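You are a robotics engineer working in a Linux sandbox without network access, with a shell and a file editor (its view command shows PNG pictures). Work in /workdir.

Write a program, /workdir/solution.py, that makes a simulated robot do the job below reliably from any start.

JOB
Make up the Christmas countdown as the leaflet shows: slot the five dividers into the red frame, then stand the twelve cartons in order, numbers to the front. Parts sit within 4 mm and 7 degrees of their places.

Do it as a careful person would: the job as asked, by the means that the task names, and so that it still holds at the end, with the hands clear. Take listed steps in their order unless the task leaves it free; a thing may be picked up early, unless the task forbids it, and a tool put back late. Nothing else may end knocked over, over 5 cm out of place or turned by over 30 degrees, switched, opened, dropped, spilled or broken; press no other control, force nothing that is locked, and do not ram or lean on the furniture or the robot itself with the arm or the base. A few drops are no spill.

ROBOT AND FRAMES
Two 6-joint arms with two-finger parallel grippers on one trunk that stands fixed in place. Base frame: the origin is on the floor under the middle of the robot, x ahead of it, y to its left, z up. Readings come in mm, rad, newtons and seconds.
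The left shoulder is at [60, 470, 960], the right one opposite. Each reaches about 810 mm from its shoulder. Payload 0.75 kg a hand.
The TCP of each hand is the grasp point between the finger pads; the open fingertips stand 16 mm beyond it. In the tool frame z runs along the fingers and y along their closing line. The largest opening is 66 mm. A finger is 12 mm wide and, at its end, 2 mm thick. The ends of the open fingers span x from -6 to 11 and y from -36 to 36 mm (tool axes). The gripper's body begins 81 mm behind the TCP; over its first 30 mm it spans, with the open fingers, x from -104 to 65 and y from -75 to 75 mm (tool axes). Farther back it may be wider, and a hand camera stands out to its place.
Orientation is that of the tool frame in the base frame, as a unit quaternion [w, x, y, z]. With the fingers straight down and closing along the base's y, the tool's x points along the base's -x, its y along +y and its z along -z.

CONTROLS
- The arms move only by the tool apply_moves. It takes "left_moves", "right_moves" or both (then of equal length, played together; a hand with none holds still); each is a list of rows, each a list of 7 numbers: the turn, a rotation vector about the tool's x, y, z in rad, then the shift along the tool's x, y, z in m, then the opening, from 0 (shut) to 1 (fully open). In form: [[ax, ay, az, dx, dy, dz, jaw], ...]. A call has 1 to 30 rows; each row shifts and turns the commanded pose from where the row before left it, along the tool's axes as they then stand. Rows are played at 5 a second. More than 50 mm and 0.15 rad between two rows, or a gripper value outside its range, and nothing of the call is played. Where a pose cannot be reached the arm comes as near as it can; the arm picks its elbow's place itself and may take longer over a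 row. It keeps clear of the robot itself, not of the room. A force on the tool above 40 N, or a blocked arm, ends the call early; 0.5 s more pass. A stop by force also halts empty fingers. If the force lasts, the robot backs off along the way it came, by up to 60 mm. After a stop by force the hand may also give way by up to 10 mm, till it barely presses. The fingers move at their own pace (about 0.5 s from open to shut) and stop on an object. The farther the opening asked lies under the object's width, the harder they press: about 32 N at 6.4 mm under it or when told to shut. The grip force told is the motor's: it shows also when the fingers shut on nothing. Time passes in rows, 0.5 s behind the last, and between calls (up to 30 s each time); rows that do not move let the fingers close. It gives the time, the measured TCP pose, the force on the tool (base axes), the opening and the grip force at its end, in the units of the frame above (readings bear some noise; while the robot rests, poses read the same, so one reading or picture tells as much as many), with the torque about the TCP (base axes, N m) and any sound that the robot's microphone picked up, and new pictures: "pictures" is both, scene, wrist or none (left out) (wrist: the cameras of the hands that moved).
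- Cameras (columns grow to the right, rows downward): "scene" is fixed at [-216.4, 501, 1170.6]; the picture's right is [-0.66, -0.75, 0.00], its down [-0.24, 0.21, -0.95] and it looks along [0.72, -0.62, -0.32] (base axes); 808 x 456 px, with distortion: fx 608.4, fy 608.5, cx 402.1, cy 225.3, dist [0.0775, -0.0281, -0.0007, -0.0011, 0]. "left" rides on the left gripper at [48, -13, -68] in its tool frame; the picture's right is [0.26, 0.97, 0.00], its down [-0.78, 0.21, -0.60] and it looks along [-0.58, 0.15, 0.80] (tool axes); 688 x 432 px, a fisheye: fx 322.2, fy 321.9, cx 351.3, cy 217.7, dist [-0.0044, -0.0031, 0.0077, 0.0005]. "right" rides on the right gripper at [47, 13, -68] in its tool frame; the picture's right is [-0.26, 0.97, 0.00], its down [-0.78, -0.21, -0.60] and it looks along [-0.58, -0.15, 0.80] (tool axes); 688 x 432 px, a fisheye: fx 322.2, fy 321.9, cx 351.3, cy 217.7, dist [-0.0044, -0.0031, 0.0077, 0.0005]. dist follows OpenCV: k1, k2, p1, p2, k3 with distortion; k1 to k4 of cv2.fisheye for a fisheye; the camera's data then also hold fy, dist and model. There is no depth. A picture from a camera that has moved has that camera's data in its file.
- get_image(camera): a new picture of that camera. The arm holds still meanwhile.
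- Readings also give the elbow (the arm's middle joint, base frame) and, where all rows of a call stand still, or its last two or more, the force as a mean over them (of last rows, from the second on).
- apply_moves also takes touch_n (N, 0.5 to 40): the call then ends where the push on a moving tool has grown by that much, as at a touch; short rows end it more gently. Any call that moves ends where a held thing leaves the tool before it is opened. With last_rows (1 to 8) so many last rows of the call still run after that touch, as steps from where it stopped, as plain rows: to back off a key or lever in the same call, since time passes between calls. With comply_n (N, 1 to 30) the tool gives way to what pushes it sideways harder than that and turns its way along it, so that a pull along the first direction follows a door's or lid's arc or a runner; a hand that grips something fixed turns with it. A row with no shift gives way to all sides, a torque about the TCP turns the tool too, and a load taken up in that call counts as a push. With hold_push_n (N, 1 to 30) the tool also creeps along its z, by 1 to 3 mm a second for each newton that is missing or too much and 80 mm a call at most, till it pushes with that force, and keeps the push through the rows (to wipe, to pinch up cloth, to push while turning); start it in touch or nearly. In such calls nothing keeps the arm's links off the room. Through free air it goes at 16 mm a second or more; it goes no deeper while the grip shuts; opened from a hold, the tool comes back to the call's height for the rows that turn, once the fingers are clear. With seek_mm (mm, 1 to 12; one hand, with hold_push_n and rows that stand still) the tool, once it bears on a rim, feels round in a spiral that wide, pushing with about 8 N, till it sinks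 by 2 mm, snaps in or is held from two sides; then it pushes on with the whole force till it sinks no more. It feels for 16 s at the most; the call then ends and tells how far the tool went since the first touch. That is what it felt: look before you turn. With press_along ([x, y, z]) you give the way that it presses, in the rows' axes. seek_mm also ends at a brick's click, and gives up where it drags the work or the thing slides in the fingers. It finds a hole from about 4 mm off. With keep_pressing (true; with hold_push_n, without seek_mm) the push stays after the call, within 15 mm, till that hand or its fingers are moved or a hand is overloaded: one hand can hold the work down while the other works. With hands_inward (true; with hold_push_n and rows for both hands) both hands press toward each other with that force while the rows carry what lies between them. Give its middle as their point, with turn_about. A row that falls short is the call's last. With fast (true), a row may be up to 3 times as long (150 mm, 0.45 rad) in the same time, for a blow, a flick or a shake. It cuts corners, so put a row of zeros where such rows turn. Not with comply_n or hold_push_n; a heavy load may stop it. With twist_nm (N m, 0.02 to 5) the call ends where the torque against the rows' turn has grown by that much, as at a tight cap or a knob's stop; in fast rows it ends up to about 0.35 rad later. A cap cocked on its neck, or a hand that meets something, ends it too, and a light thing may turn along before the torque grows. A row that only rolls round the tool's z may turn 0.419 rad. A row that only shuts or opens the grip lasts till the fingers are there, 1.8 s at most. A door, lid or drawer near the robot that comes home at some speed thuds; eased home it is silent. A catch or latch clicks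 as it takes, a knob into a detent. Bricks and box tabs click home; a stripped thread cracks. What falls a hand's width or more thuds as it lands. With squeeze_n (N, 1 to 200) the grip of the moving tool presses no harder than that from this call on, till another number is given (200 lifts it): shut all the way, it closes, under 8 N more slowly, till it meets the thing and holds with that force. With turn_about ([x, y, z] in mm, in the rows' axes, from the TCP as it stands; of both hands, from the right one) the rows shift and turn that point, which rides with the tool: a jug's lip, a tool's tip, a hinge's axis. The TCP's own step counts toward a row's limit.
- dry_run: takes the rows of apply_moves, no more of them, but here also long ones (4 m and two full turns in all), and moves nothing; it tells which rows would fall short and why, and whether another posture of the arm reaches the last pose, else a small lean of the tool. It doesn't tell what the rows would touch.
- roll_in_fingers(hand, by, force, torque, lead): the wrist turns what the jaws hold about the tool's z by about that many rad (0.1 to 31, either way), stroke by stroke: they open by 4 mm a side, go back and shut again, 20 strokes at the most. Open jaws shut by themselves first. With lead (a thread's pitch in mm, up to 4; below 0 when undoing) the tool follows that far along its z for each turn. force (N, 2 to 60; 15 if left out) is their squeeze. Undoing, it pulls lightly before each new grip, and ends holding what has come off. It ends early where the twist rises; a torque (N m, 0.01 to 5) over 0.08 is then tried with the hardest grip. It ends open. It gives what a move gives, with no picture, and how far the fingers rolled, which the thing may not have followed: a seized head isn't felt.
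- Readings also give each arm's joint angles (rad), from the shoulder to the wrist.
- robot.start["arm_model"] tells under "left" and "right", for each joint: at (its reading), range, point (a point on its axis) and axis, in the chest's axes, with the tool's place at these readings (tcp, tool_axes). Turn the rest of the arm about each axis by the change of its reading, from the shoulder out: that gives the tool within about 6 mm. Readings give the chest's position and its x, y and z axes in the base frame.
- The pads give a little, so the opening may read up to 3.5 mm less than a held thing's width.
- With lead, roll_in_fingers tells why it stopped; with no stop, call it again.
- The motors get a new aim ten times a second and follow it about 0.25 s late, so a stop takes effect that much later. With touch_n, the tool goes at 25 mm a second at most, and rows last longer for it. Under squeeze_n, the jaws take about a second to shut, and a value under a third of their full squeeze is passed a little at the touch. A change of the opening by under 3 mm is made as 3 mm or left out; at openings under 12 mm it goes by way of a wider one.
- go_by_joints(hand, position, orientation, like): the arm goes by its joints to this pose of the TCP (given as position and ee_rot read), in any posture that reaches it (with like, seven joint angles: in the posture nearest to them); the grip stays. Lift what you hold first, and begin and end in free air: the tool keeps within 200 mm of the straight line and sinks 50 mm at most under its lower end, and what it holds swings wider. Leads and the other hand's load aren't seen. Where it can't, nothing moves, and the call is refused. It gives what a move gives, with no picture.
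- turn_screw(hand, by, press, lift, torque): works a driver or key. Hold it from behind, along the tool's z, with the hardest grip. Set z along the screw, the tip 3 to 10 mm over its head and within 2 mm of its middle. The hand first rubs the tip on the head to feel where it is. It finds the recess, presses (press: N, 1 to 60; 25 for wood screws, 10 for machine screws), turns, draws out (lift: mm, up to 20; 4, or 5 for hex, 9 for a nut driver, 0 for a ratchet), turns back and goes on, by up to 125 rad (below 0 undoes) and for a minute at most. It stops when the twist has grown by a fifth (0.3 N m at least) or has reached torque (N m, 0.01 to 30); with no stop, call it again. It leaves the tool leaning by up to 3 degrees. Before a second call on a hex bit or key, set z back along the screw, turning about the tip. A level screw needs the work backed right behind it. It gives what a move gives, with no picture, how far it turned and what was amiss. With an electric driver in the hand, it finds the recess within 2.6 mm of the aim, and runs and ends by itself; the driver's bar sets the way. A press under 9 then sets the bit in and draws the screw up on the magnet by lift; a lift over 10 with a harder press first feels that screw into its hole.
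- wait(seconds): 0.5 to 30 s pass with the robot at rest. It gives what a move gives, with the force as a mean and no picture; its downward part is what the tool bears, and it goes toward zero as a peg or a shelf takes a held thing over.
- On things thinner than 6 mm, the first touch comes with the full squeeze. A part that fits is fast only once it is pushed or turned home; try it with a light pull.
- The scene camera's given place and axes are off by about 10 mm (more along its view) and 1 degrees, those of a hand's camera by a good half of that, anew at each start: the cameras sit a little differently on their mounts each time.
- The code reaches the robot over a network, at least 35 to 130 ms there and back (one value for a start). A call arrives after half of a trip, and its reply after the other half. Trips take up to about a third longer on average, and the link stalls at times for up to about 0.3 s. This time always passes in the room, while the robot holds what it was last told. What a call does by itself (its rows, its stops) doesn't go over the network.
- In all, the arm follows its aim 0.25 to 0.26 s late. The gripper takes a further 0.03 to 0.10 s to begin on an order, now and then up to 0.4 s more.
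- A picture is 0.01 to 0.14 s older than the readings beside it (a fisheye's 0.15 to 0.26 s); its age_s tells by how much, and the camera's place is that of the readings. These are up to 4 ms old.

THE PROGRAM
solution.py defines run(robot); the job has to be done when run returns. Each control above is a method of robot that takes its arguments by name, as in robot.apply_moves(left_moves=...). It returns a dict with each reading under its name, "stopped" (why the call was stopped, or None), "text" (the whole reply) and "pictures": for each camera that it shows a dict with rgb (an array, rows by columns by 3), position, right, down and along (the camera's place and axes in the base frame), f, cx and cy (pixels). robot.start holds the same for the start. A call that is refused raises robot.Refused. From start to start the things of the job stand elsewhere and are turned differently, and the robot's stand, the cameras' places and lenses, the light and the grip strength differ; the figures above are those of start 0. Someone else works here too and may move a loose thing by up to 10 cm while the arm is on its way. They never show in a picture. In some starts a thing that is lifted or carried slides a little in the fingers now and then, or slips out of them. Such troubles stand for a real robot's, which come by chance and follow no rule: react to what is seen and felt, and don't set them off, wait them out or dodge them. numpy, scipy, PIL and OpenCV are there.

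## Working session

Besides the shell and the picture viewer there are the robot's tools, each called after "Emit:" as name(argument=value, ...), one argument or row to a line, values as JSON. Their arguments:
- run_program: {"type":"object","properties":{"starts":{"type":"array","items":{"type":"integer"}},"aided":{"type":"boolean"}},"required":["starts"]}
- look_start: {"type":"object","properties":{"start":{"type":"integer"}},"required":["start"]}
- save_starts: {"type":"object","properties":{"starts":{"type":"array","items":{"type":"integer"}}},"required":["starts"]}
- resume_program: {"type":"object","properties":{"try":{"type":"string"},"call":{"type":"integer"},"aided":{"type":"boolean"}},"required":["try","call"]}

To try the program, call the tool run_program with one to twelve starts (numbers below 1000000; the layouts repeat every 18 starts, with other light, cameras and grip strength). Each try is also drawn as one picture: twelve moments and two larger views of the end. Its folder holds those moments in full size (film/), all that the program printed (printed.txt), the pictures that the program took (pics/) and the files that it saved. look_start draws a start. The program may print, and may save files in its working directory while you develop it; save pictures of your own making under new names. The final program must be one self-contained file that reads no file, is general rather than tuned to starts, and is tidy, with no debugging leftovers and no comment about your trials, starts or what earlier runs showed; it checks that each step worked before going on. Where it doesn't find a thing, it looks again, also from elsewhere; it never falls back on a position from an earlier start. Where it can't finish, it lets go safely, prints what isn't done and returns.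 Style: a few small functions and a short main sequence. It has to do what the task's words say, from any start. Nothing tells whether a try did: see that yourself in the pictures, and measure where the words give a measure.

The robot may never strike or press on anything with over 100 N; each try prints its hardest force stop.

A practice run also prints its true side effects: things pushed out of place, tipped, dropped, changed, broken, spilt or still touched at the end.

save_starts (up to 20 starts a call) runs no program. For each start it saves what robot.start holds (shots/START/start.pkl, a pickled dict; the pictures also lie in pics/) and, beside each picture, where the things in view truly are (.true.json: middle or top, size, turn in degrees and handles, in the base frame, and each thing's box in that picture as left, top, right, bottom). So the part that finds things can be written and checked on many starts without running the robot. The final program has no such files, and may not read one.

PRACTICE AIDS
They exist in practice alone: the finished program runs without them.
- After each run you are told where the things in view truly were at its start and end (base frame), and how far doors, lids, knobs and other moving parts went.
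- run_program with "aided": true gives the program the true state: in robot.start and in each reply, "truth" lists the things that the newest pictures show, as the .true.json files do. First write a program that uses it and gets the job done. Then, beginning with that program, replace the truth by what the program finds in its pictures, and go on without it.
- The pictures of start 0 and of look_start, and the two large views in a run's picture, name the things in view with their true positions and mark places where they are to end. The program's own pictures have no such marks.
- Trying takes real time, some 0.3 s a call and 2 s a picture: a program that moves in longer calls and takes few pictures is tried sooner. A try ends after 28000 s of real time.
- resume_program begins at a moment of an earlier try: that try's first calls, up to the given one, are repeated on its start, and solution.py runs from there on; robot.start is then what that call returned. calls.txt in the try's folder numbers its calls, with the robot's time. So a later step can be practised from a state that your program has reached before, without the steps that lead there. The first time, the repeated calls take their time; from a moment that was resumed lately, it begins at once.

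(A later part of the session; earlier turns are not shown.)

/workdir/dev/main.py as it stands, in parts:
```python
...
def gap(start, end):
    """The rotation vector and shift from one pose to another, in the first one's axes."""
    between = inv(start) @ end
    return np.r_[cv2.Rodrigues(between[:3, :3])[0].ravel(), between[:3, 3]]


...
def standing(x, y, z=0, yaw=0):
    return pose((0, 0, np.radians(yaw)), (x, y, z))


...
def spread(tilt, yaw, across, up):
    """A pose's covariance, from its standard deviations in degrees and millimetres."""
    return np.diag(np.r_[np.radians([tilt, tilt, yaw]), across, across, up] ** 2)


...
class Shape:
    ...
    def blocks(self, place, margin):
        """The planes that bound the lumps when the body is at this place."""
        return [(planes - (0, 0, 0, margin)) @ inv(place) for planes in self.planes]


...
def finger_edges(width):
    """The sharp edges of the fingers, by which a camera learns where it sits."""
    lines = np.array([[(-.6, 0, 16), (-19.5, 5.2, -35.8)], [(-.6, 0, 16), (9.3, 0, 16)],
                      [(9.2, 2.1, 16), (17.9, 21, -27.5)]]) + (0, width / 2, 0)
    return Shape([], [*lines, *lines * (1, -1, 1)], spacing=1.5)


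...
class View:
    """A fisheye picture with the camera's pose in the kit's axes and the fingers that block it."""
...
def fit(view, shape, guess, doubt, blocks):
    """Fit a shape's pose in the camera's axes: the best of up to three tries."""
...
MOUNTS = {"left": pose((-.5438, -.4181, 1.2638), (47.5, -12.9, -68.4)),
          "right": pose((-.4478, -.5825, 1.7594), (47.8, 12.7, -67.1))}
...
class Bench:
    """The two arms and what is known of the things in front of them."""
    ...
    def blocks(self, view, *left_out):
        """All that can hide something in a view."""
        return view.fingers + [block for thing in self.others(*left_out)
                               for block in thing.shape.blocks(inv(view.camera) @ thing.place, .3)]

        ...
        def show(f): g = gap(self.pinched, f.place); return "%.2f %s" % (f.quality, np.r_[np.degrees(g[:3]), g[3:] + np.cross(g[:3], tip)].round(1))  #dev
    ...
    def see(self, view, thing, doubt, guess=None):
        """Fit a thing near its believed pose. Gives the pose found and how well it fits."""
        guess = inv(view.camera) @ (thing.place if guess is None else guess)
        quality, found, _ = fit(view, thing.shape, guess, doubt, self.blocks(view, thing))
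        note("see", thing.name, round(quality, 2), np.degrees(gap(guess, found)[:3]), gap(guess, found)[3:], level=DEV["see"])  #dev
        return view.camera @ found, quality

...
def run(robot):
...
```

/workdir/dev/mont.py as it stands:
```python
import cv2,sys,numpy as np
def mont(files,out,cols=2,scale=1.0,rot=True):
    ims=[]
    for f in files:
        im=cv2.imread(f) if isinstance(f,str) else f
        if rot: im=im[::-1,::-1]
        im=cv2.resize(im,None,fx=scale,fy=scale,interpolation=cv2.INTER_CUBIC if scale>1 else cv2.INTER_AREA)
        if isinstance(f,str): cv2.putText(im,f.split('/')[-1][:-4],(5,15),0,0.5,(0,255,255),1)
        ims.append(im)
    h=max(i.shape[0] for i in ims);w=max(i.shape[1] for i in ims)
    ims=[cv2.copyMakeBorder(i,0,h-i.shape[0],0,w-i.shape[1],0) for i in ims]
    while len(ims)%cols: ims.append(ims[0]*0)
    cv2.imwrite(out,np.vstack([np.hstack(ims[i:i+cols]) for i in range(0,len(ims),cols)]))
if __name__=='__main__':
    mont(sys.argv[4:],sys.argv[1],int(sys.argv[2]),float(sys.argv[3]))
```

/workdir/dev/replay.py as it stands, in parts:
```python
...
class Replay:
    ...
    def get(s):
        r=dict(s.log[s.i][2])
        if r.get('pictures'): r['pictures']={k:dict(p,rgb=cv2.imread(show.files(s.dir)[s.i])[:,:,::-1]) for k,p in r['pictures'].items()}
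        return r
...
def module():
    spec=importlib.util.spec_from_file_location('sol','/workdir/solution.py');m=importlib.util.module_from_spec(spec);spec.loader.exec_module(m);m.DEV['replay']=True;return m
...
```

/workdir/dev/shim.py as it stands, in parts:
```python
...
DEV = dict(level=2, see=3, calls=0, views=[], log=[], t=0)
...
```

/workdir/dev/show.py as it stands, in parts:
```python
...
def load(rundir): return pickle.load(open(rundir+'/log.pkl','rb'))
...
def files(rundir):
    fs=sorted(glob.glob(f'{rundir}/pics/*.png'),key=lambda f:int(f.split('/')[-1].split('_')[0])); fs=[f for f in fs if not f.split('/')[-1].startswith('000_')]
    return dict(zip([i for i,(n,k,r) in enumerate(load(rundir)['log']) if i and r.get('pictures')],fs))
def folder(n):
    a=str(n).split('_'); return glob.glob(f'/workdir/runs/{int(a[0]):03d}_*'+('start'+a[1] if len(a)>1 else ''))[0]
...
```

View /workdir/dev/b.png

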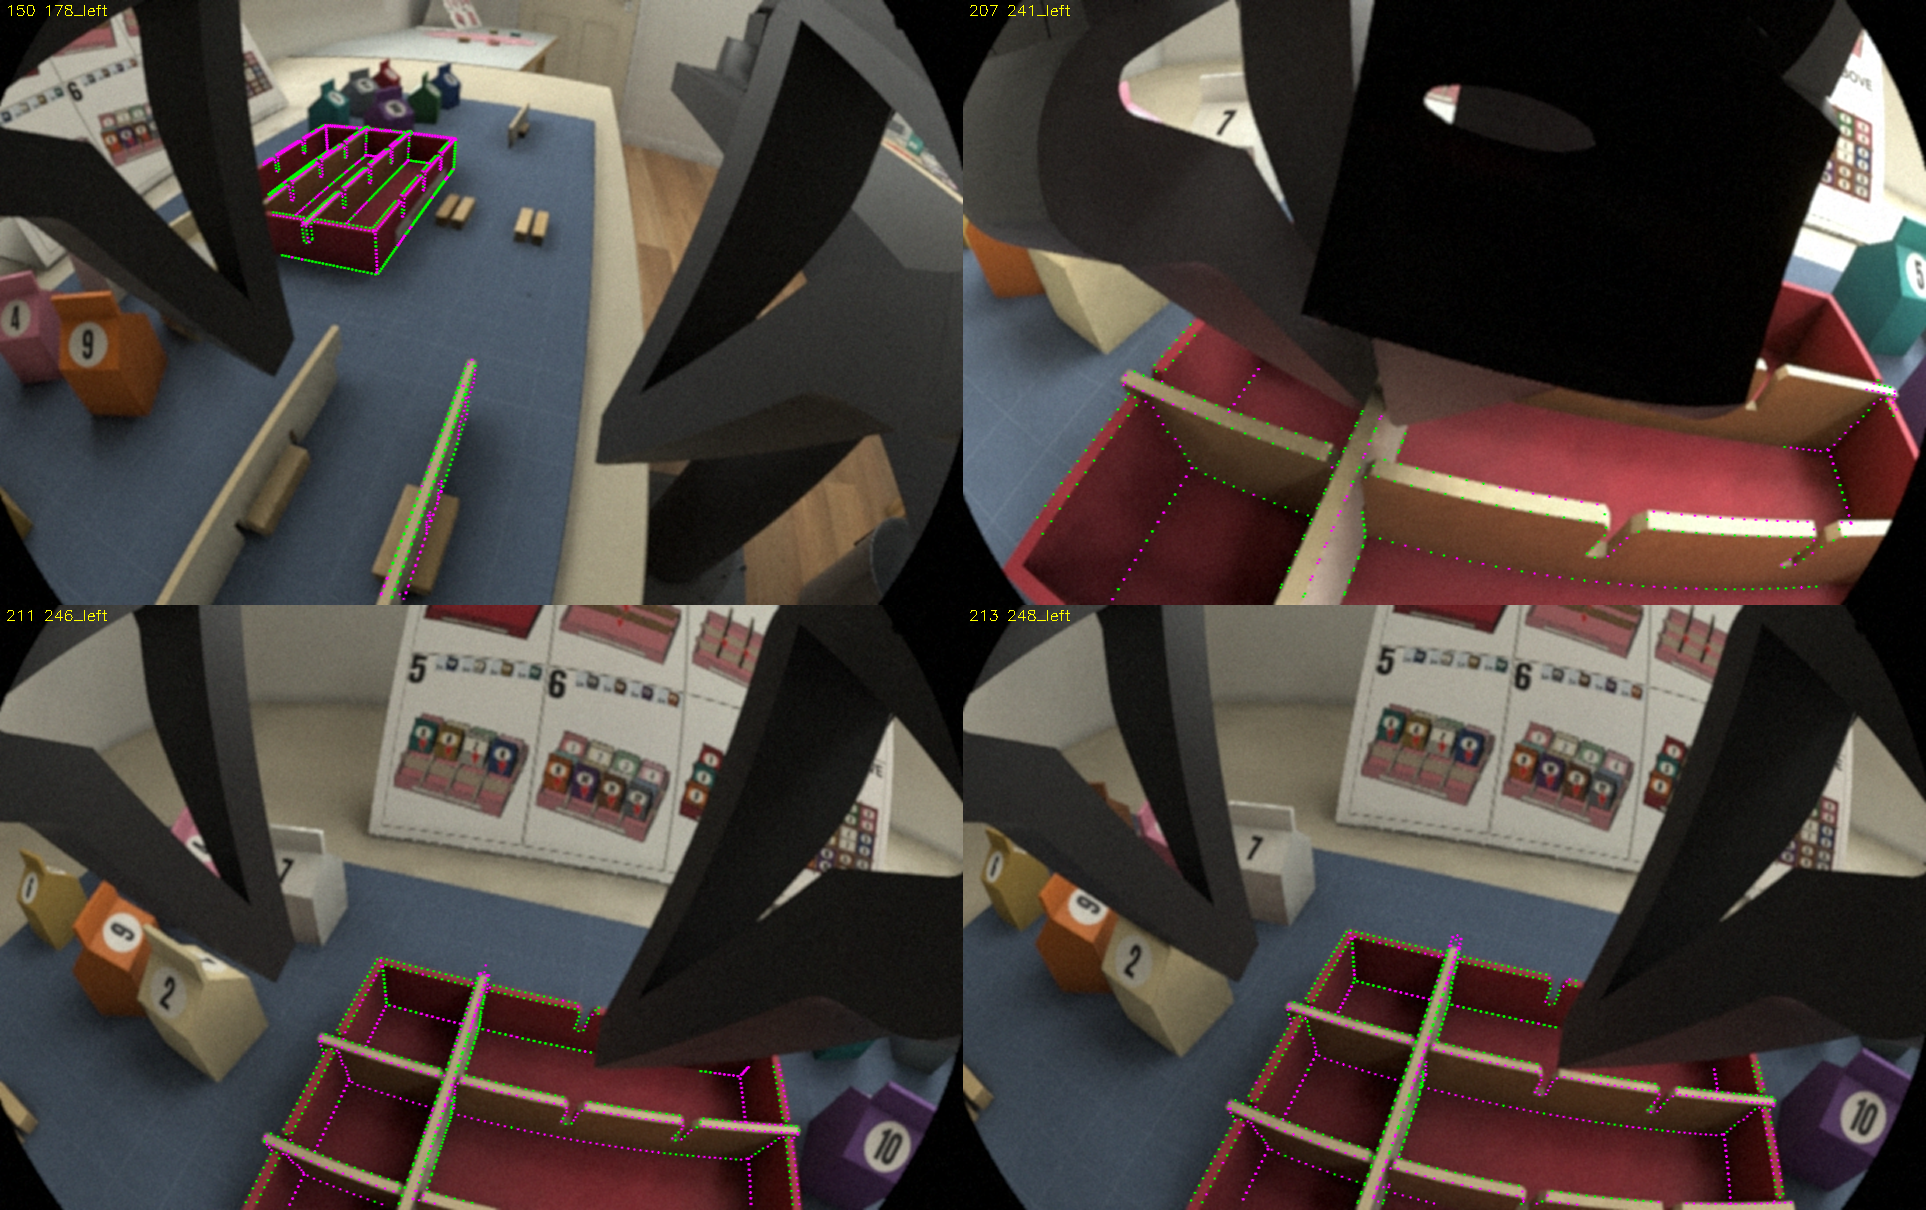

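View /workdir/dev/a.png

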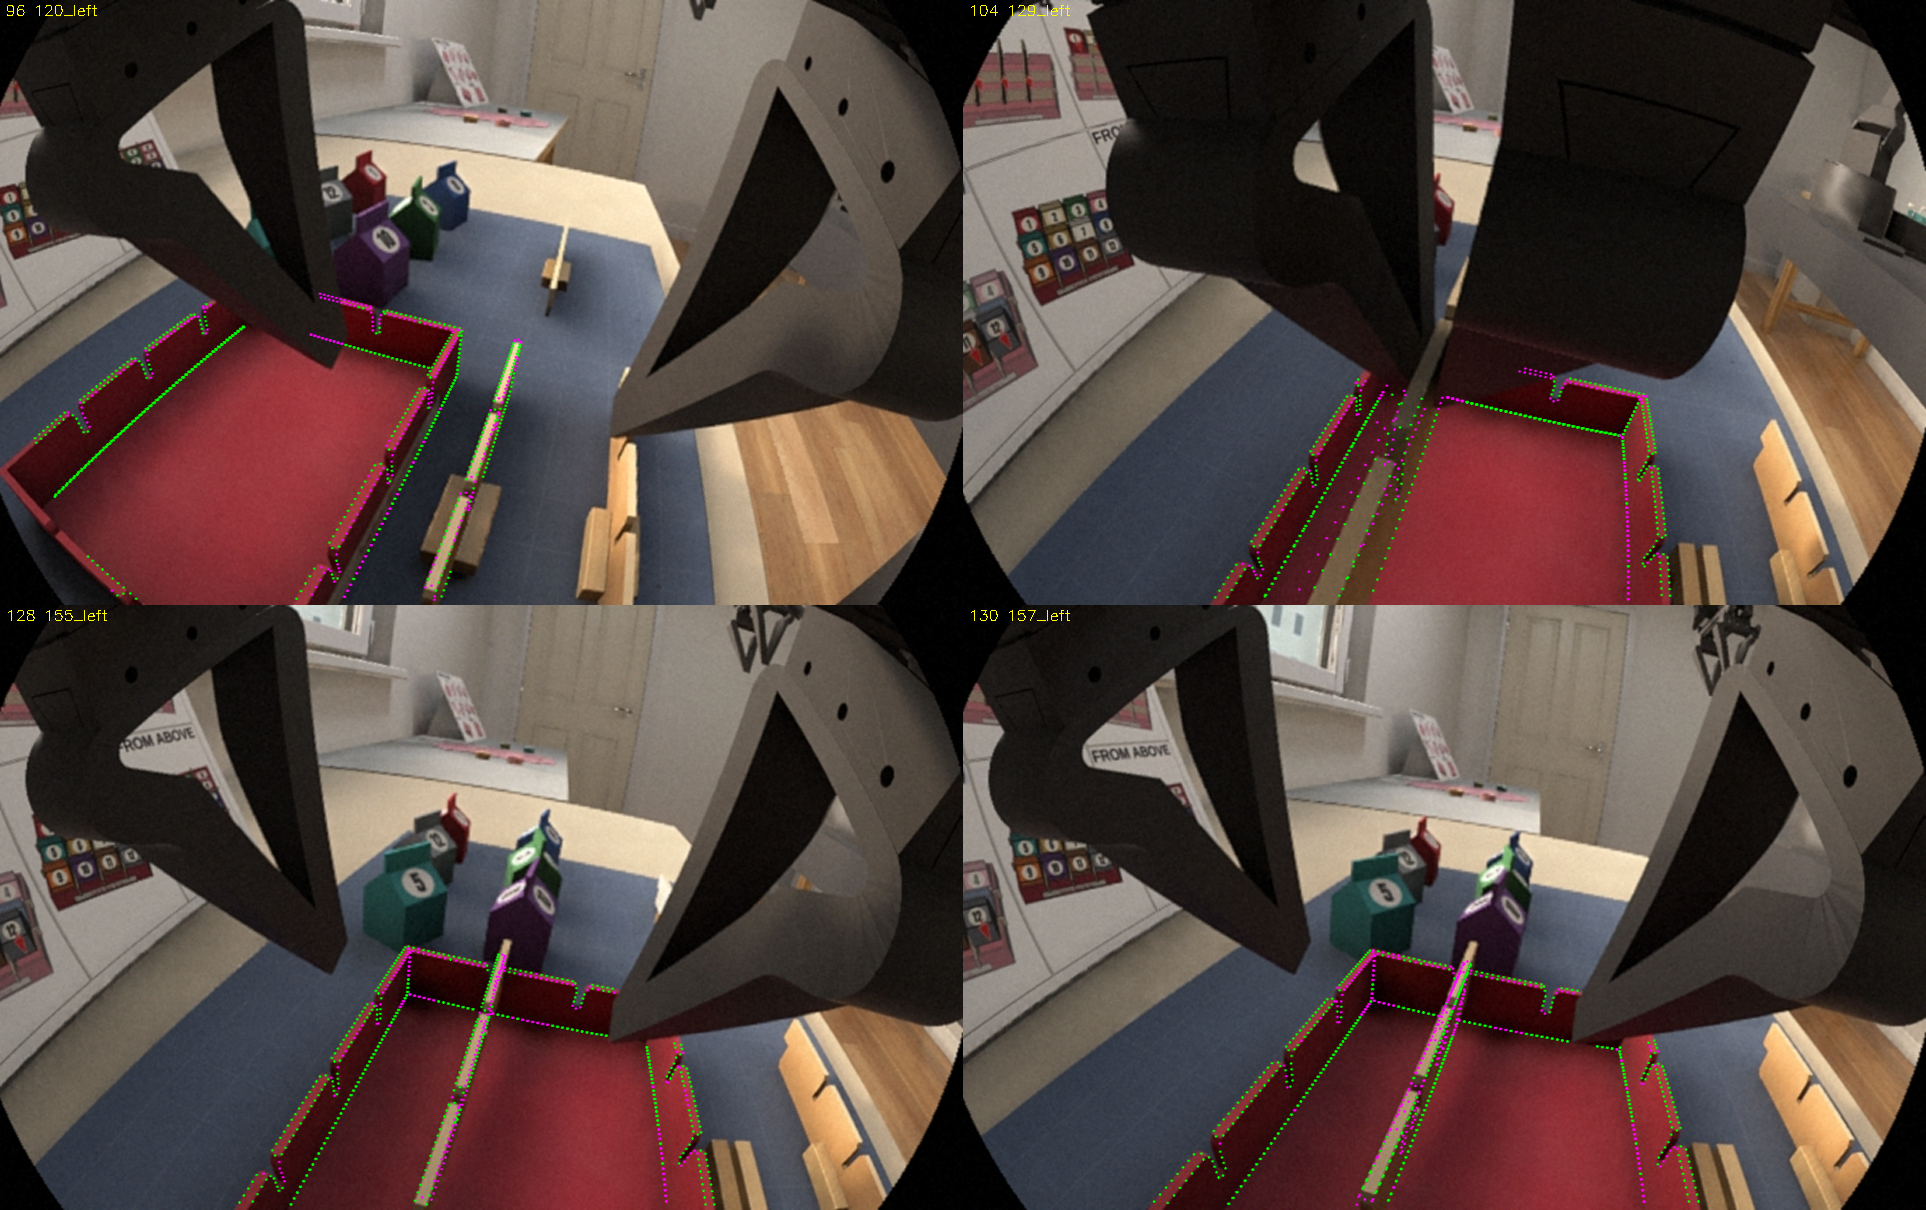

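```bash
cd /workdir/dev; grep "fingers" ../runs/019_start17/notes.txt | sed -E 's/ +/ /g' ; for r in ../runs/01[789]_*; do echo -n "$(basename $r) "; for s in left right; do grep "fingers $s" $r/notes.txt | awk '{printf "%s ", $6}'; echo -n " | "; done; echo; done
```

```text
[4 8] fingers left 66.0 0.64 [ 0.48 -0.24 1.35] [ 5.03 1.16 -6.17] [0.06 0.06 0.18]
[6 12] fingers left 66.0 0.64 [ 0.6 -0.28 1.41] [ 5.02 1.18 -6.27] [0.05 0.05 0.13]
[8 14] fingers left 49.9 0.37 [ 0.62 -0.39 1.42] [ 4.93 1.05 -6.29] [0.06 0.05 0.13]
[10 20] fingers left 66.0 0.63 [ 0.67 -0.3 1.47] [ 4.98 1.24 -6.15] [0.05 0.04 0.12]
[12 23] fingers left 49.9 0.31 [ 0.69 -0.36 1.48] [ 4.8 1.05 -6.11] [0.06 0.06 0.13]
[14 27] fingers left 66.0 0.47 [ 0.71 -0.31 1.52] [ 4.95 1.26 -6.07] [0.05 0.05 0.12]
[17 35] fingers left 49.9 0.19 [ 0.66 -0.31 1.46] [ 4.87 1.08 -6.08] [0.06 0.06 0.13]
[19 39] fingers left 66.0 0.63 [ 0.68 -0.32 1.49] [ 5.02 1.21 -6.15] [0.04 0.04 0.11]
[22 50] fingers right 66.0 0.77 [-0.06 -0.48 -0.18] [-6.37 -0.42 8.16] [0.08 0.06 0.19]
[24 52] fingers right 49.9 0.73 [-0.17 -0.47 -0.28] [-6.31 -0.44 8.04] [0.07 0.05 0.16]
[26 58] fingers right 66.0 0.81 [-0.17 -0.48 -0.3 ] [-6.36 -0.46 8.12] [0.06 0.05 0.13]
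[28 61] fingers right 49.9 0.71 [-0.19 -0.5 -0.32] [-6.28 -0.43 8.13] [0.06 0.04 0.14]
[30 65] fingers right 66.0 0.72 [-0.19 -0.51 -0.33] [-6.36 -0.54 8.17] [0.05 0.05 0.13]
[33 73] fingers right 49.9 0.67 [-0.19 -0.5 -0.32] [-6.34 -0.38 8.23] [0.06 0.04 0.13]
[35 77] fingers right 66.0 0.71 [-0.18 -0.5 -0.28] [-6.45 -0.33 8.31] [0.05 0.05 0.13]
017_start0 0.67 0.73 0.75 0.84 0.74 0.71 0.75 0.8  | 0.84 0.77 0.86 0.83 0.77 0.78 0.79  | 
017_start2 0.87 0.81 0.8 0.86 0.78 0.74 0.76 0.8  | 0.76 0.7 0.73 0.71 0.76 0.75 0.76  | 
017_start9 0.75 0.81 0.79 0.86 0.8 0.8 0.74 0.83  | 0.87 0.79 0.86 0.83 0.84 0.8 0.8  | 
018_start0 0.71 0.74 0.73 0.82 0.74 0.71 0.73 0.79  | 0.82 0.78 0.88 0.82 0.78 0.75 0.78  | 
018_start11 0.83 0.77 0.7 0.85 0.79 0.72 0.71 0.78  | 0.77 0.68 0.77 0.72 0.7 0.82 0.86  | 
018_start14 0.79 0.86 0.81 0.82 0.75 0.74 0.76 0.76  | 0.8 0.71 0.76 0.71 0.79 0.67 0.74  | 
018_start15 0.8 0.83 0.77 0.82 0.78 0.79 0.78 0.8  | 0.76 0.66 0.88 0.73 0.71 0.7 0.78  | 
018_start2 0.87 0.8 0.8 0.86 0.79 0.75 0.75 0.8  | 0.76 0.69 0.73 0.7 0.75 0.74 0.77  | 
018_start4 0.69 0.74 0.66 0.83 0.72 0.69 0.59 0.74  | 0.76 0.7 0.79 0.71 0.72 0.71 0.74  | 
019_start0 0.67 0.73 0.76 0.86 0.73 0.7 0.75 0.81  | 0.86 0.79 0.88 0.82 0.77 0.76 0.8  | 
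019_start1 0.83 0.78 0.78 0.84 0.79 0.71 0.75 0.78  | 0.82 0.8 0.86 0.81 0.8 0.8 0.83  | 
019_start14 0.8 0.85 0.8 0.82 0.76 0.75 0.76 0.76  | 0.8 0.71 0.76 0.71 0.79 0.67 0.74  | 
019_start15 0.8 0.83 0.75 0.82 0.77 0.81 0.74 0.83  | 0.78 0.66 0.86 0.72 0.73 0.71 0.78  | 
019_start17 0.64 0.64 0.37 0.63 0.31 0.47 0.19 0.63  | 0.77 0.73 0.81 0.71 0.72 0.67 0.71  | 
019_start5 0.77 0.73 0.76 0.83 0.77 0.71 0.71 0.76  | 0.82 0.78 0.86 0.79 0.71 0.78 0.8  | 
019_start7 0.69 0.74 0.68 0.83 0.74 0.69 0.64 0.75  | 0.79 0.72 0.86 0.77 0.78 0.76 0.75  | 
019_start9 0.75 0.81 0.79 0.84 0.78 0.79 0.74 0.84  | 0.87 0.77 0.86 0.83 0.83 0.78 0.8  | 
```

```bash
cd /workdir/dev; for r in ../runs/01[789]_*; do echo -n "$(basename $r) "; for s in left right; do grep "fingers $s" $r/notes.txt | tail -1 | sed -E 's/ +/ /g; s/\[ /[/g' | cut -d' ' -f7-13 | tr '\n' ' '; done; echo; done; cat t30.py replay.py | head -80
```

```text
017_start0 [0.3 0.04 -0. ] [2.76 4.68 -6.11] [-0.18 -0.39 0.11] [1.13 -3.04 -1.78] [0.04 
017_start2 [0.03 -0.08 -0.21] [-2.68 -1.77 -0.11] [0.05 [-0.09 0.24 0.32] [3.92 2.41 6.02] [0.04 
017_start9 [0.11 0.45 0.13] [3.51 5.56 4.66] [0.04 [0.1 0.18 0.23] [1.27 0.9 -0.98] [0.04 
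018_start0 [0.31 0.04 0. ] [2.76 4.68 -6.11] [-0.18 -0.39 0.11] [1.13 -3.05 -1.79] [0.04 
018_start11 [0.07 -0.55 -0.15] [0.48 0.29 4.76] [0.05 [-0.15 0.22 0.44] [1.84 3.38 -2.82] [0.04 
018_start14 [-0.26 -0.01 -0.29] [-6.3 1.53 10.2 ] [-0.09 0.29 -0.12] [-10.2 3.02 10.56] [0.06 
018_start15 [0.45 0.13 -0.34] [6.15 3.46 -1.01] [0.04 [-0.81 -0.23 0.07] [-0.3 6.08 9.2 ] 
018_start2 [0.03 -0.08 -0.22] [-2.68 -1.77 -0.1 ] [-0.09 0.25 0.32] [3.93 2.41 6. ] 
018_start4 [0.06 0.32 -0.36] [4.95 -2.21 -3.38] [0.04 [0.03 0.34 -0.41] [-2.19 -2.63 0.45] [0.05 
019_start0 [0.31 0.04 -0. ] [2.75 4.68 -6.11] [-0.19 -0.4 0.1 ] [1.14 -3.05 -1.82] 
019_start1 [-0.13 0.08 0.13] [-2.45 -2.2 1.32] [0.05 [-0.14 -0.68 0.52] [4.19 -3.61 -5.12] [0.04 
019_start14 [-0.25 0.01 -0.28] [-6.3 1.54 10.21] [0.05 [-0.1 0.28 -0.13] [-10.2 3.01 10.55] [0.06 
019_start15 [0.46 0.12 -0.34] [6.16 3.46 -1.03] [0.04 [-0.79 -0.24 0.08] [-0.31 6.08 9.22] [0.05 
019_start17 [0.68 -0.32 1.49] [5.02 1.21 -6.15] [0.04 [-0.18 -0.5 -0.28] [-6.45 -0.33 8.31] [0.05 
019_start5 [0.01 -0.2 0.01] [-4.54 3.92 9.87] [0.05 [0.22 0.01 -0.5 ] [1.22 -4.89 3.39] 
019_start7 [-0.21 0.45 0.09] [11.13 3.37 -5.17] [0.04 [-0.1 -0.18 0.02] [1.09 -3.23 -3.43] [0.05 
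019_start9 [0.1 0.46 0.12] [3.51 5.55 4.66] [0.04 [0.09 0.19 0.23] [1.27 0.9 -0.98] [0.04 
import replay,show,sys,pickle,importlib.util,numpy as np
def own(n):
    spec=importlib.util.spec_from_file_location('sol',show.folder(n)+'/solution.py');m=importlib.util.module_from_spec(spec);sys.modules['sol']=m;spec.loader.exec_module(m);m.DEV['replay']=True;return m
if __name__=='__main__':
  n=sys.argv[1]; last=int(sys.argv[2]); m=own(n); m.DEV['level']=0; r=replay.Replay(n,True); r.mod=m; out=[]
  pick=m.Bench.pick; held=m.Bench.see_held; st={}
  def p(s,t,h): pick(s,t,h); st['prior']=s.in_hand.copy(); st['n']=0; st['pinch']=h.pinch
  def sh(s,view,arm):
    st['n']+=1
    out.append(dict(call=m.DEV['calls'],n=st['n'],name=s.held.name,prior=st['prior'],pinch=st['pinch'],fingers=arm.fingers,blocks=s.blocks(view,s.held),view={k:v for k,v in view.__dict__.items()}))
    held(s,view,arm)
    if m.DEV['calls']>last: raise KeyboardInterrupt
  m.Bench.pick=p; m.Bench.see_held=sh
  try: m.run(r)
  except KeyboardInterrupt: pass
  for o in out: o['view']['image']=o['view']['image'].astype(np.float16)
  pickle.dump(out,open(f'held_{n}.pkl','wb')); print(len(out))
import sys,glob,cv2,numpy as np,pickle,importlib.util
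import show
class Replay:
    Refused=Exception
    def __init__(s,n,exact=False):
        s.dir=show.folder(n); s.log=show.load(s.dir)['log']; s.i=0; s.start=s.log[0][2]; s.exact=exact
    def get(s):
        r=dict(s.log[s.i][2])
        if r.get('pictures'): r['pictures']={k:dict(p,rgb=cv2.imread(show.files(s.dir)[s.i])[:,:,::-1]) for k,p in r['pictures'].items()}
        return r
    def go_by_joints(s,**k): s.i+=1; return s.get()
    def apply_moves(s,**k):
        if s.exact: s.i+=1; return s.get()
        if k.get('pictures'):
            s.i+=1
            while not s.log[s.i][2].get('pictures'): s.i+=1
            s.mod.DEV['calls']=s.i-1
            return s.get()
        return s.log[max(s.i,2)][2]
def module():
    spec=importlib.util.spec_from_file_location('sol','/workdir/solution.py');m=importlib.util.module_from_spec(spec);spec.loader.exec_module(m);m.DEV['replay']=True;return m
if __name__=='__main__':
    m=module();m.DEV['level']=1;r=Replay(sys.argv[1],'exact' in sys.argv);r.mod=m;m.run(r)
    calls=[int(a) for a in sys.argv[2:] if a.isdigit()]
    if calls:
        V={v['call']:v for v in m.DEV['views']}
        show.mont([show.overlay(r.dir,V[c],1.35) for c in calls],'/workdir/dev/a.png',2,1,False)
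```

```bash
cd /workdir/dev; python show.py 19_17 2 1.4 4 8 12 17
```

```text
(no output)
```

View /workdir/dev/a.png

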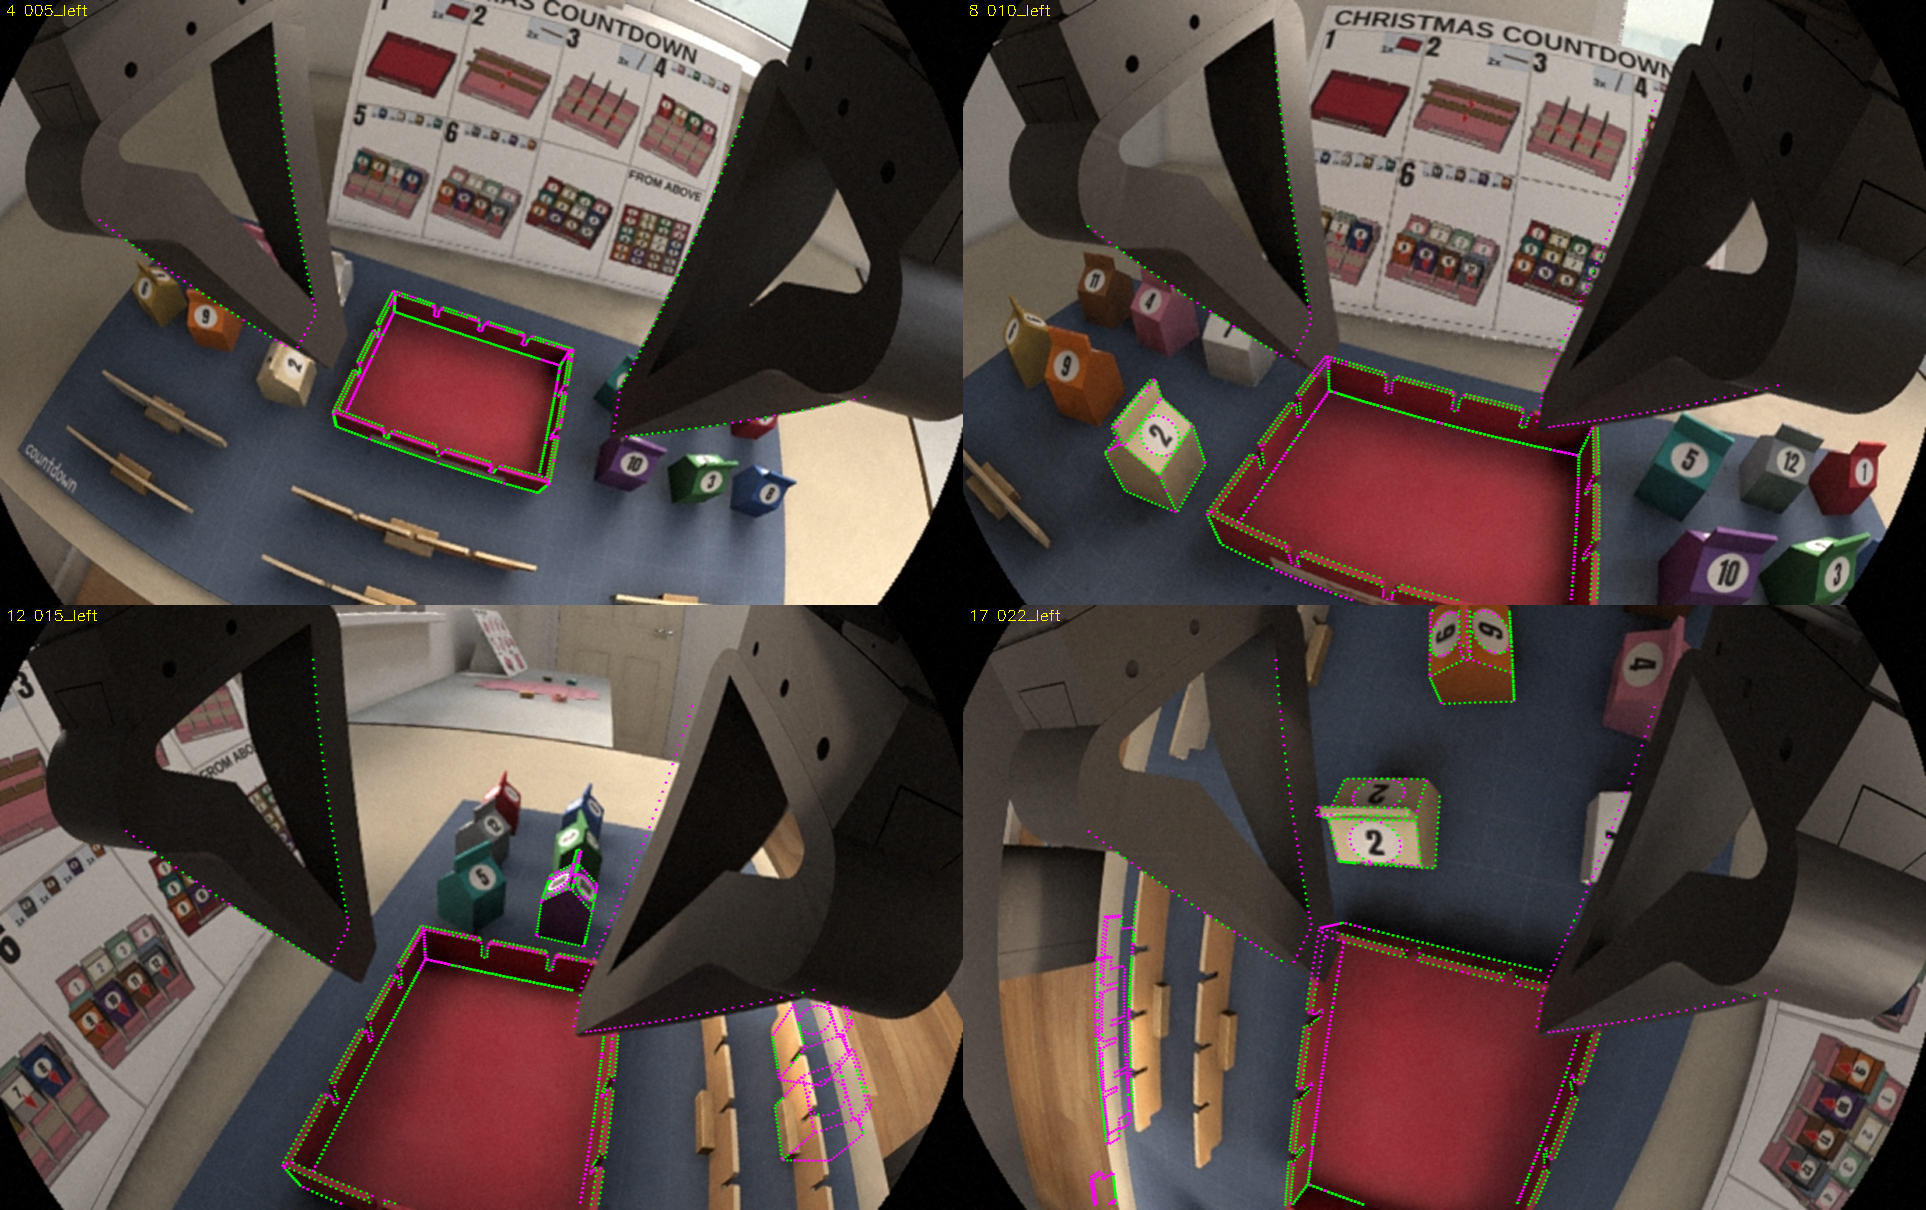

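```bash
cd /workdir/dev; cp main.py main_v3.py; nproc; cat ed.py; cat > t40.py <<'E'
import sys,pickle,glob,cv2,numpy as np,time
import replay,show
from multiprocessing import Pool
m=replay.module(); m.DEV['level']=0
def job(a):
    d,side=a
    L=show.load(d)['log']; F=show.files(d); views=[]
    for i,(n,k,r) in enumerate(L[:45]):
        if i and r.get('pictures') and side in r['pictures'] and len(views)<7:
            v=m.View(dict(r['pictures'][side],rgb=cv2.imread(F[i])[:,:,::-1]),np.eye(4),[]); v.width=r[side+'_width']; views.append(v)
    nom=m.inv(m.MOUNTS[side]); t=time.time()
    def settled(place):
        doubt,q=m.spread(.1,.1,.5,.5),[]
        for v in views:
            f=m.fit(v,m.finger_edges(v.width),place,doubt+m.spread(.02,.02,.1,.1),[]); place,doubt=f.place,f.doubt; q.append(f.quality)
        return np.mean(q),place
    G=[m.fit(v,m.finger_edges(v.width),nom,m.spread(.4,.4,5,6),[]) for v in views]
    S=[settled(g.place) for g in G]; b=max(S,key=lambda s:s[0]); g=m.gap(nom,b[1])
    return '%s %s %s -> %s | %s %s %.1fs'%(d[-11:],side,np.round([g.quality for g in G],2),np.round([s[0] for s in S],2),np.degrees(g[:3]).round(1),g[3:].round(1),time.time()-t)
with Pool(4) as p:
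    for s in p.map(job,[(d,s) for d in sorted(glob.glob('/workdir/runs/019_*')+glob.glob('/workdir/runs/018_start[24]')+glob.glob('/workdir/runs/018_start11')) for s in ('left','right')]): print(s.replace('0.','.'))
E
OMP_NUM_THREADS=1 python t40.py
```

```text
2
P='/workdir/dev/main.py'
s=open(P).read()
def rep(a,b):
    global s
    assert s.count(a)==1,(s.count(a),a)
    s=s.replace(a,b); open(P,'w').write(s)
def between(a,b,new):
    global s
    assert s.count(a)==1,(s.count(a),a)
    i=s.index(a); j=s.index(b,i) if b else len(s); s=s[:i]+new+s[j:]; open(P,'w').write(s)
018_start11 left [.83 .79 .74 .85 .73 .73 .74] -> [.77 .77 .77 .77 .77 .77 .77] | [ .1 -.5 -.1] [.5 .4 4.7] 1.2s
018_start11 right [.77 .71 .81 .78 .7  .81 .87] -> [.76 .77 .77 .77 .77 .78 .77] | [-.2  .2  .4] [ 1.8  3.4 -2.8] 1.0s
/018_start2 left [.87 .8  .81 .87 .71 .75 .76] -> [.8  .8  .8  .8  .79 .8  .8 ] | [ .  -.1 -.2] [-2.6 -1.7 -.1] 1.1s
/018_start2 right [.77 .7  .78 .77 .75 .77 .79] -> [.73 .74 .74 .75 .74 .75 .75] | [-.1  .3  .3] [3.9 2.4 6. ] 1.1s
/018_start4 left [.69 .72 .68 .85 .7  .72 .63] -> [.7 .7 .7 .7 .7 .7 .7] | [ .1  .3 -.3] [ 5.  -2.1 -3.4] 1.2s
/018_start4 right [.76 .73 .76 .72 .74 .7  .75] -> [.73 .73 .73 .73 .73 .73 .73] | [ .   .3 -.4] [-2.2 -2.6  .4] 1.1s
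/019_start0 left [.67 .74 .75 .85 .75 .72 .77] -> [.74 .74 .74 .74 .74 .74 .74] | [ .2  .  -. ] [ 2.8  4.8 -6.1] 1.1s
/019_start0 right [.86 .79 .88 .82 .69 .78 .8 ] -> [.81 .81 .81 .81 .61 .81 .81] | [-.2 -.4  .1] [ 1.1 -3.1 -1.8] 1.0s
/019_start1 left [.83 .78 .79 .84 .75 .72 .77] -> [.78 .78 .78 .78 .78 .79 .78] | [-.   .1  .2] [-2.4 -2.1  1.3] 1.0s
/019_start1 right [.82 .8  .86 .81 .8  .8  .83] -> [.82 .82 .82 .82 .82 .82 .82] | [-.1 -.7  .5] [ 4.2 -3.6 -5.1] 1.1s
019_start14 left [.8  .85 .79 .82 .71 .76 .78] -> [.79 .79 .79 .79 .79 .79 .79] | [-.2  .  -.2] [-6.2  1.6 1.2] 1.1s
019_start14 right [.79 .7  .78 .74 .78 .72 .79] -> [.74 .74 .74 .74 .74 .75 .75] | [-.2  .3 -.2] [-1.2   3.   1.6] 1.0s
019_start15 left [.79 .83 .76 .81 .72 .81 .75] -> [.79 .79 .79 .79 .58 .79 .79] | [ .4  .1 -.3] [ 6.2  3.6 -1. ] 1.0s
019_start15 right [.77 .65 .86 .74 .69 .72 .68] -> [.74 .75 .75 .75 .75 .75 .44] | [-.7 -.3  .1] [-.3  6.1  9.2] .9s
019_start17 left [.64 .72 .69 .84 .7  .65 .6 ] -> [.46 .7  .7  .7  .7  .49 .7 ] | [ .1 -.4  . ] [ .4 -1.5  7.9] 1.1s
019_start17 right [.78 .71 .81 .7  .7  .69 .73] -> [.74 .73 .73 .73 .62 .73 .74] | [-.1 -.5 -.2] [-6.5 -.3  8.3] 1.0s
/019_start5 left [.77 .72 .76 .82 .69 .71 .73] -> [.76 .76 .76 .76 .75 .75 .76] | [-.  -.2 -. ] [-4.5  3.9  9.8] .8s
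/019_start5 right [.82 .69 .86 .79 .68 .79 .8 ] -> [.79 .64 .79 .79 .63 .79 .79] | [ .2  .  -.5] [ 1.2 -4.9  3.4] .7s
/019_start7 left [.69 .73 .69 .83 .67 .68 .66] -> [.72 .72 .72 .72 .44 .45 .72] | [-.2  .4  .1] [11.2  3.4 -5.2] .8s
/019_start7 right [.79 .71 .87 .72 .78 .79 .75] -> [.77 .78 .78 .77 .78 .78 .78] | [-.1 -.2  .1] [ 1.1 -3.2 -3.4] .7s
/019_start9 left [.75 .81 .79 .73 .69 .78 .73] -> [.79 .78 .79 .61 .61 .79 .79] | [.1 .5 .1] [3.6 5.6 4.7] .7s
/019_start9 right [.87 .77 .86 .81 .83 .78 .79] -> [.82 .82 .82 .82 .82 .82 .82] | [.1 .2 .2] [ 1.3  .9 -1. ] .6s
```

```bash
cd /workdir/dev; cat > t41.py <<'E'
import replay,show,sys,pickle,numpy as np,t30
from multiprocessing import Pool
def job(n):
    m=t30.own(n); m.DEV['level']=0; r=replay.Replay(n,True); r.mod=m; out=[]; see=m.Bench.see; last=[0]
    def s(self,view,thing,doubt,guess=None):
        if thing.name!='trial' and last[0]!=m.DEV['calls']:
            last[0]=m.DEV['calls']
            out.append(dict(run=n,call=last[0],name=thing.name,kind='pick' if guess is None else 'put',guess=thing.place if guess is None else guess,blocks=self.blocks(view,thing),camera=view.camera,fingers=view.fingers))
        return see(self,view,thing,doubt,guess)
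    m.Bench.see=s; m.run(r); return out
with Pool(2) as p: pickle.dump(sum(p.map(job,['19_%d'%k for k in (0,14,15,9,7,1,5)],1),[]),open('sees.pkl','wb'))
E
OMP_NUM_THREADS=1 timeout 560 python t41.py > /dev/null; cat > t42.py <<'E'
import replay,show,sys,pickle,numpy as np,cv2,collections
m=replay.module(); m.DEV['level']=0; rng=np.random.default_rng(0)
S=pickle.load(open('sees.pkl','rb')); R=collections.defaultdict(list)
for o in S:
    d=show.folder(o['run']); r=show.load(d)['log'][o['call']][2]; side=list(r['pictures'])[0]
    v=m.View(dict(r['pictures'][side],rgb=cv2.imread(show.files(d)[o['call']])[:,:,::-1]),o['camera'],o['fingers'])
    shape=m.CARTON if 'carton' in o['name'] else m.LONG if 'long' in o['name'] else m.SHORT
    key=(o['name'].split()[0],o['kind']); g=m.inv(o['camera'])@o['guess']
    f=m.fit(v,shape,g,m.spread(.5,4,3,1) if o['kind']=='pick' else m.spread(2,2,1,2),o['blocks']); R[key+('true',)].append((f.quality,m.DEV['old'][-1]))
    if o['kind']=='pick':
      for k in range(2):
        a=rng.uniform(0,6.3); sh=rng.uniform(25,60)
        f=m.fit(v,shape,g@m.standing(sh*np.cos(a),sh*np.sin(a),0,rng.uniform(-30,30)),m.spread(.5,12,10,1),o['blocks'])
        if np.linalg.norm(m.gap(g,f.place)[3:])>8: R[key+('false',)].append((f.quality,m.DEV['old'][-1]))
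for k in sorted(R): a=np.array(R[k]); print(k,len(a),'quality',np.percentile(a[:,0],[0,10,50,90,100]),'share',np.percentile(a[:,1],[0,10,50,90,100]))
E
OMP_NUM_THREADS=1 python t42.py
```

```text
('carton', 'pick', 'false') 138 quality [0.   0.05 0.11 0.19 0.54] share [0.   0.06 0.14 0.27 0.6 ]
('carton', 'pick', 'true') 69 quality [0.03 0.53 0.64 0.71 0.74] share [0.02 0.6  0.71 0.79 0.82]
('carton', 'put', 'true') 68 quality [0.37 0.46 0.57 0.65 0.69] share [0.46 0.56 0.66 0.74 0.79]
('long', 'pick', 'false') 26 quality [0.   0.07 0.13 0.3  0.5 ] share [0.   0.07 0.26 0.6  0.71]
('long', 'pick', 'true') 14 quality [0.4  0.44 0.54 0.6  0.6 ] share [0.49 0.63 0.81 0.87 0.89]
('long', 'put', 'true') 14 quality [0.36 0.38 0.47 0.58 0.62] share [0.47 0.57 0.66 0.75 0.78]
('short', 'pick', 'false') 41 quality [0.   0.06 0.18 0.3  0.48] share [0.   0.11 0.39 0.73 0.94]
('short', 'pick', 'true') 22 quality [0.25 0.28 0.44 0.48 0.49] share [0.36 0.68 0.8  0.86 0.88]
('short', 'put', 'true') 18 quality [0.19 0.23 0.4  0.47 0.48] share [0.49 0.53 0.68 0.81 0.84]
```

```bash
cd /workdir/dev; grep -E "assigned carton|TROUBLE" ../runs/019_start14/notes.txt | sed -E 's/array//; s/ +/ /g' ; grep -E "assigned" ../runs/019_start9/notes.txt | sed -E 's/array//; s/ +/ /g' ; grep -c SLID ../runs/019_*/notes.txt; grep -c BLOCKED ../runs/019_*/notes.txt; grep -H "TROUBLE" ../runs/01[5-8]*/notes.txt | cut -c9-
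```

```text
[63 130] assigned carton 1 (red) (([ 634.9, -261.7, 746.3]), 5.4) 0.04
[63 130] assigned carton 2 (cream) (([543.2, 188. , 745.6]), -7.2) 0.03
[63 130] assigned carton 3 (green) (([ 549.1, -186.3, 745.6]), 12.8) 0.08
[63 130] assigned carton 4 (pink) (([627.4, 264.6, 745.3]), -3.6) 0.01
[63 130] assigned carton 5 (teal) (([ 632.7, -110.6, 745.6]), 9.1) 0.03
[63 130] assigned carton 6 (gold) (([541.2, 338.6, 745. ]), -12.9) 0.02
[63 130] assigned carton 7 (white) (([628.7, 188.8, 745.6]), 5.5) 0.05
[63 130] assigned carton 8 (blue) (([ 549.7, -262.1, 745.9]), -6.9) 0.05
[63 130] assigned carton 9 (orange) (([551.2, 249.3, 745.3]), -30.1) 0.24
[63 130] assigned carton 10 (purple) (([ 548.4, -111.8, 745.1]), -3.3) 0.07
[63 130] assigned carton 11 (brown) (([626.5, 340.8, 745. ]), 9.8) 0.02
[63 130] assigned carton 12 (grey) (([ 633.5, -185.5, 745.8]), -13.9) 0.09
[468 764] TROUBLE carton 8 (blue) is not where it was
[500 822] assigned carton 8 (blue) (([ 555.9, -205.5, 751.7]), -3.0) 0.02
[500 822] assigned carton 9 (orange) (([550.7, 249.4, 749.6]), -29.9) 0.24
[500 822] assigned carton 10 (purple) (([ 547. , -113. , 751.2]), -3.8) 0.12
[500 822] assigned carton 11 (brown) (([627. , 339.4, 749.3]), 9.8) 0.03
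[500 822] assigned carton 12 (grey) (([ 632.8, -187.2, 752.5]), -13.9) 0.02
[63 129] assigned carton 1 (red) (([ 567.4, -222.4, 744.1]), 4.4) 0.05
[63 129] assigned carton 2 (cream) (([482.9, 228.1, 744.1]), -8.2) 0.03
[63 129] assigned carton 3 (green) (([ 501.6, -135.1, 744. ]), 46.6) 0.14
[63 129] assigned carton 4 (pink) (([568.2, 303.4, 743.5]), -4.4) 0.02
[63 129] assigned carton 5 (teal) (([578. , -82.1, 743.4]), 26.5) 0.05
[63 129] assigned carton 6 (gold) (([502.1, 387.5, 743.1]), -42.5) 0.09
[63 129] assigned carton 7 (white) (([568.4, 228.5, 743.6]), 4.2) 0.02
[63 129] assigned carton 8 (blue) (([ 482.4, -221.9, 744.1]), -7.7) 0.04
[63 129] assigned carton 9 (orange) (([483.8, 303.3, 744.1]), 11.8) 0.16
[63 129] assigned carton 10 (purple) (([483.1, -72.2, 743.7]), -4.3) 0.16
[63 129] assigned carton 11 (brown) (([585.8, 370. , 743.2]), -30.6) 0.02
[63 129] assigned carton 12 (grey) (([ 567.5, -147. , 744. ]), -14.4) 0.02
[63 129] assigned long divider (([377.9, 78.8, 744.2]), -0.2) 22838.92
[63 129] assigned long divider (([323. , 78.5, 744.2]), 0.0) 26897.2
[63 129] assigned short divider (([387. , 303.9, 743.4]), -0.0) 48406.77
[63 129] assigned short divider (([327.2, 303.9, 743.6]), -0.0) 83637.45
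[63 129] assigned short divider (([ 366. , -147. , 744.4]), -0.2) 53725.1
../runs/019_start0/notes.txt:0
../runs/019_start1/notes.txt:0
../runs/019_start14/notes.txt:2
../runs/019_start15/notes.txt:4
../runs/019_start17/notes.txt:1
../runs/019_start5/notes.txt:1
../runs/019_start7/notes.txt:0
../runs/019_start9/notes.txt:1
../runs/019_start0/notes.txt:0
../runs/019_start1/notes.txt:0
../runs/019_start14/notes.txt:0
../runs/019_start15/notes.txt:1
../runs/019_start17/notes.txt:0
../runs/019_start5/notes.txt:1
../runs/019_start7/notes.txt:0
../runs/019_start9/notes.txt:0
017_start0/notes.txt:[141 251] TROUBLE long divider does not go in
017_start0/notes.txt:[212 345] TROUBLE long divider does not go in
017_start0/notes.txt:[292 449] TROUBLE long divider does not go in
017_start0/notes.txt:[379 556] TROUBLE long divider is not where it was
017_start2/notes.txt:[153 270] TROUBLE long divider does not go in
017_start2/notes.txt:[241 378] TROUBLE long divider does not go in
017_start2/notes.txt:[353 556] TROUBLE short divider is not where it was
017_start2/notes.txt:[463 731] TROUBLE short divider does not go in
017_start2/notes.txt:[537 846] TROUBLE short divider does not go in
017_start9/notes.txt:[435 703] TROUBLE carton 9 (orange) is not where it was
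018_start0/notes.txt:[289 481] TROUBLE no way is seen to move carton 2 (cream)
018_start0/notes.txt:[321 539] TROUBLE no way is seen to move carton 2 (cream)
018_start0/notes.txt:[353 601] TROUBLE no way is seen to move carton 2 (cream)
018_start0/notes.txt:[385 661] TROUBLE no way is seen to move carton 2 (cream)
018_start14/notes.txt:[259 392] TROUBLE short divider does not go in
018_start14/notes.txt:[378 530] TROUBLE short divider does not go in
018_start14/notes.txt:[592 795] TROUBLE short divider does not go in
018_start14/notes.txt:[697 923] TROUBLE short divider does not go in
018_start14/notes.txt:[808 1086] TROUBLE short divider does not go in
018_start14/notes.txt:[923 1264] TROUBLE short divider does not go in
018_start15/notes.txt:[121 242] TROUBLE long divider is not where it was
```

```bash
cd /workdir/dev; for r in 0 14 15 9 5; do echo == $r; grep -E -B1 "SLID" ../runs/019_start$r/notes.txt | grep "in hand" | sed -E 's/ +/ /g; s/\[ /[/g'; grep -E "BLOCKED|slide" ../runs/019_start$r/notes.txt | sed -E 's/ +/ /g; s/\[ /[/g; s/np.float64//' | cut -c1-110; done
```

```text
== 0
[64 128] plan slide -42.0 right ((0.4363323129985824), 21) 2.249811220853951
[79 172] RESULT slide [-0.17 -0.65 -1.41 -0.38] [-0.66 -41.61 -0.68]
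[485 793] plan slide 0 left ((0.4363323129985824), 21) 2.2486919965403476
[500 821] RESULT slide [-1.33 -1.14 -0.93 -0.11] [-0.11 -1.33 -1.14]
== 14
[327 537] in hand 0.37 [0.2 0.2 -0.3 -0.1 -0.3 -0.2] 0.46 [2.8 -1. 2.1 0.2 -2.5 -1.2] shift 3.4
[402 658] in hand 0.35 [-0.1 0.2 -0. 0.1 -1.3 0.3] 0.58 [9.2 0.6 -5.2 -0.1 -0.2 -0.1] shift 12.6
[63 130] plan slide -42.0 left ((0.4363323129985824), 21) 2.2486931965098216
[77 168] RESULT slide [-1.49 -0.27 -0.6 0.09] [0.28 -42.76 -0.56]
[527 866] plan slide 0 right ((0.4363323129985824), 21) 2.2486919965403476
[541 886] RESULT slide [-0.55 1.13 -1.08 0.32] [0.32 -0.55 1.13]
== 15
[273 472] in hand 0.48 [0.7 -0.1 -0.1 -0.1 0.2 -2.9] 0.56 [1.5 0.6 -0.3 0.1 -0.5 -3.3] shift 1.1
[467 798] in hand 0.49 [-0.1 0.2 -0.2 0.1 0.3 -1.2] 0.60 [0.4 -0.1 -0.3 -0.2 -0.6 -2.9] shift 2.1
[551 933] in hand 0.54 [0.9 -0.3 0.2 -0. 0.4 -0.6] 0.61 [1.8 -0.3 0.1 0. -0.3 -1. ] shift 1.1
[581 968] in hand 0.46 [-0.2 0.1 -0. 0.2 -0. 0.2] 0.52 [-2.5 -0. -0.2 0.2 -0.1 0.1] shift 2.4
[566 949] BLOCKED dip -0.0 end 6.0 foot 28.1 [0.94 -2.7 25.09] [-1.89 -0.13 -0.07]
== 9
[348 567] in hand 0.32 [-1.2 0.3 -0.4 0.1 -2.5 0.9] 0.63 [-4.3 0.3 -0.4 0.1 -0.3 1.4] shift 3.2
== 5
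[557 949] in hand 0.63 [0. -0. -0.1 0.1 0.8 -2.6] 0.71 [0.4 -0.2 -0.1 -0.1 0.2 -3.7] shift 1.3
[205 378] BLOCKED dip 0.0 end 4.0 foot 16.1 [2.65 -0.68 13.05] [-0.37 -0.24 0.24]
```

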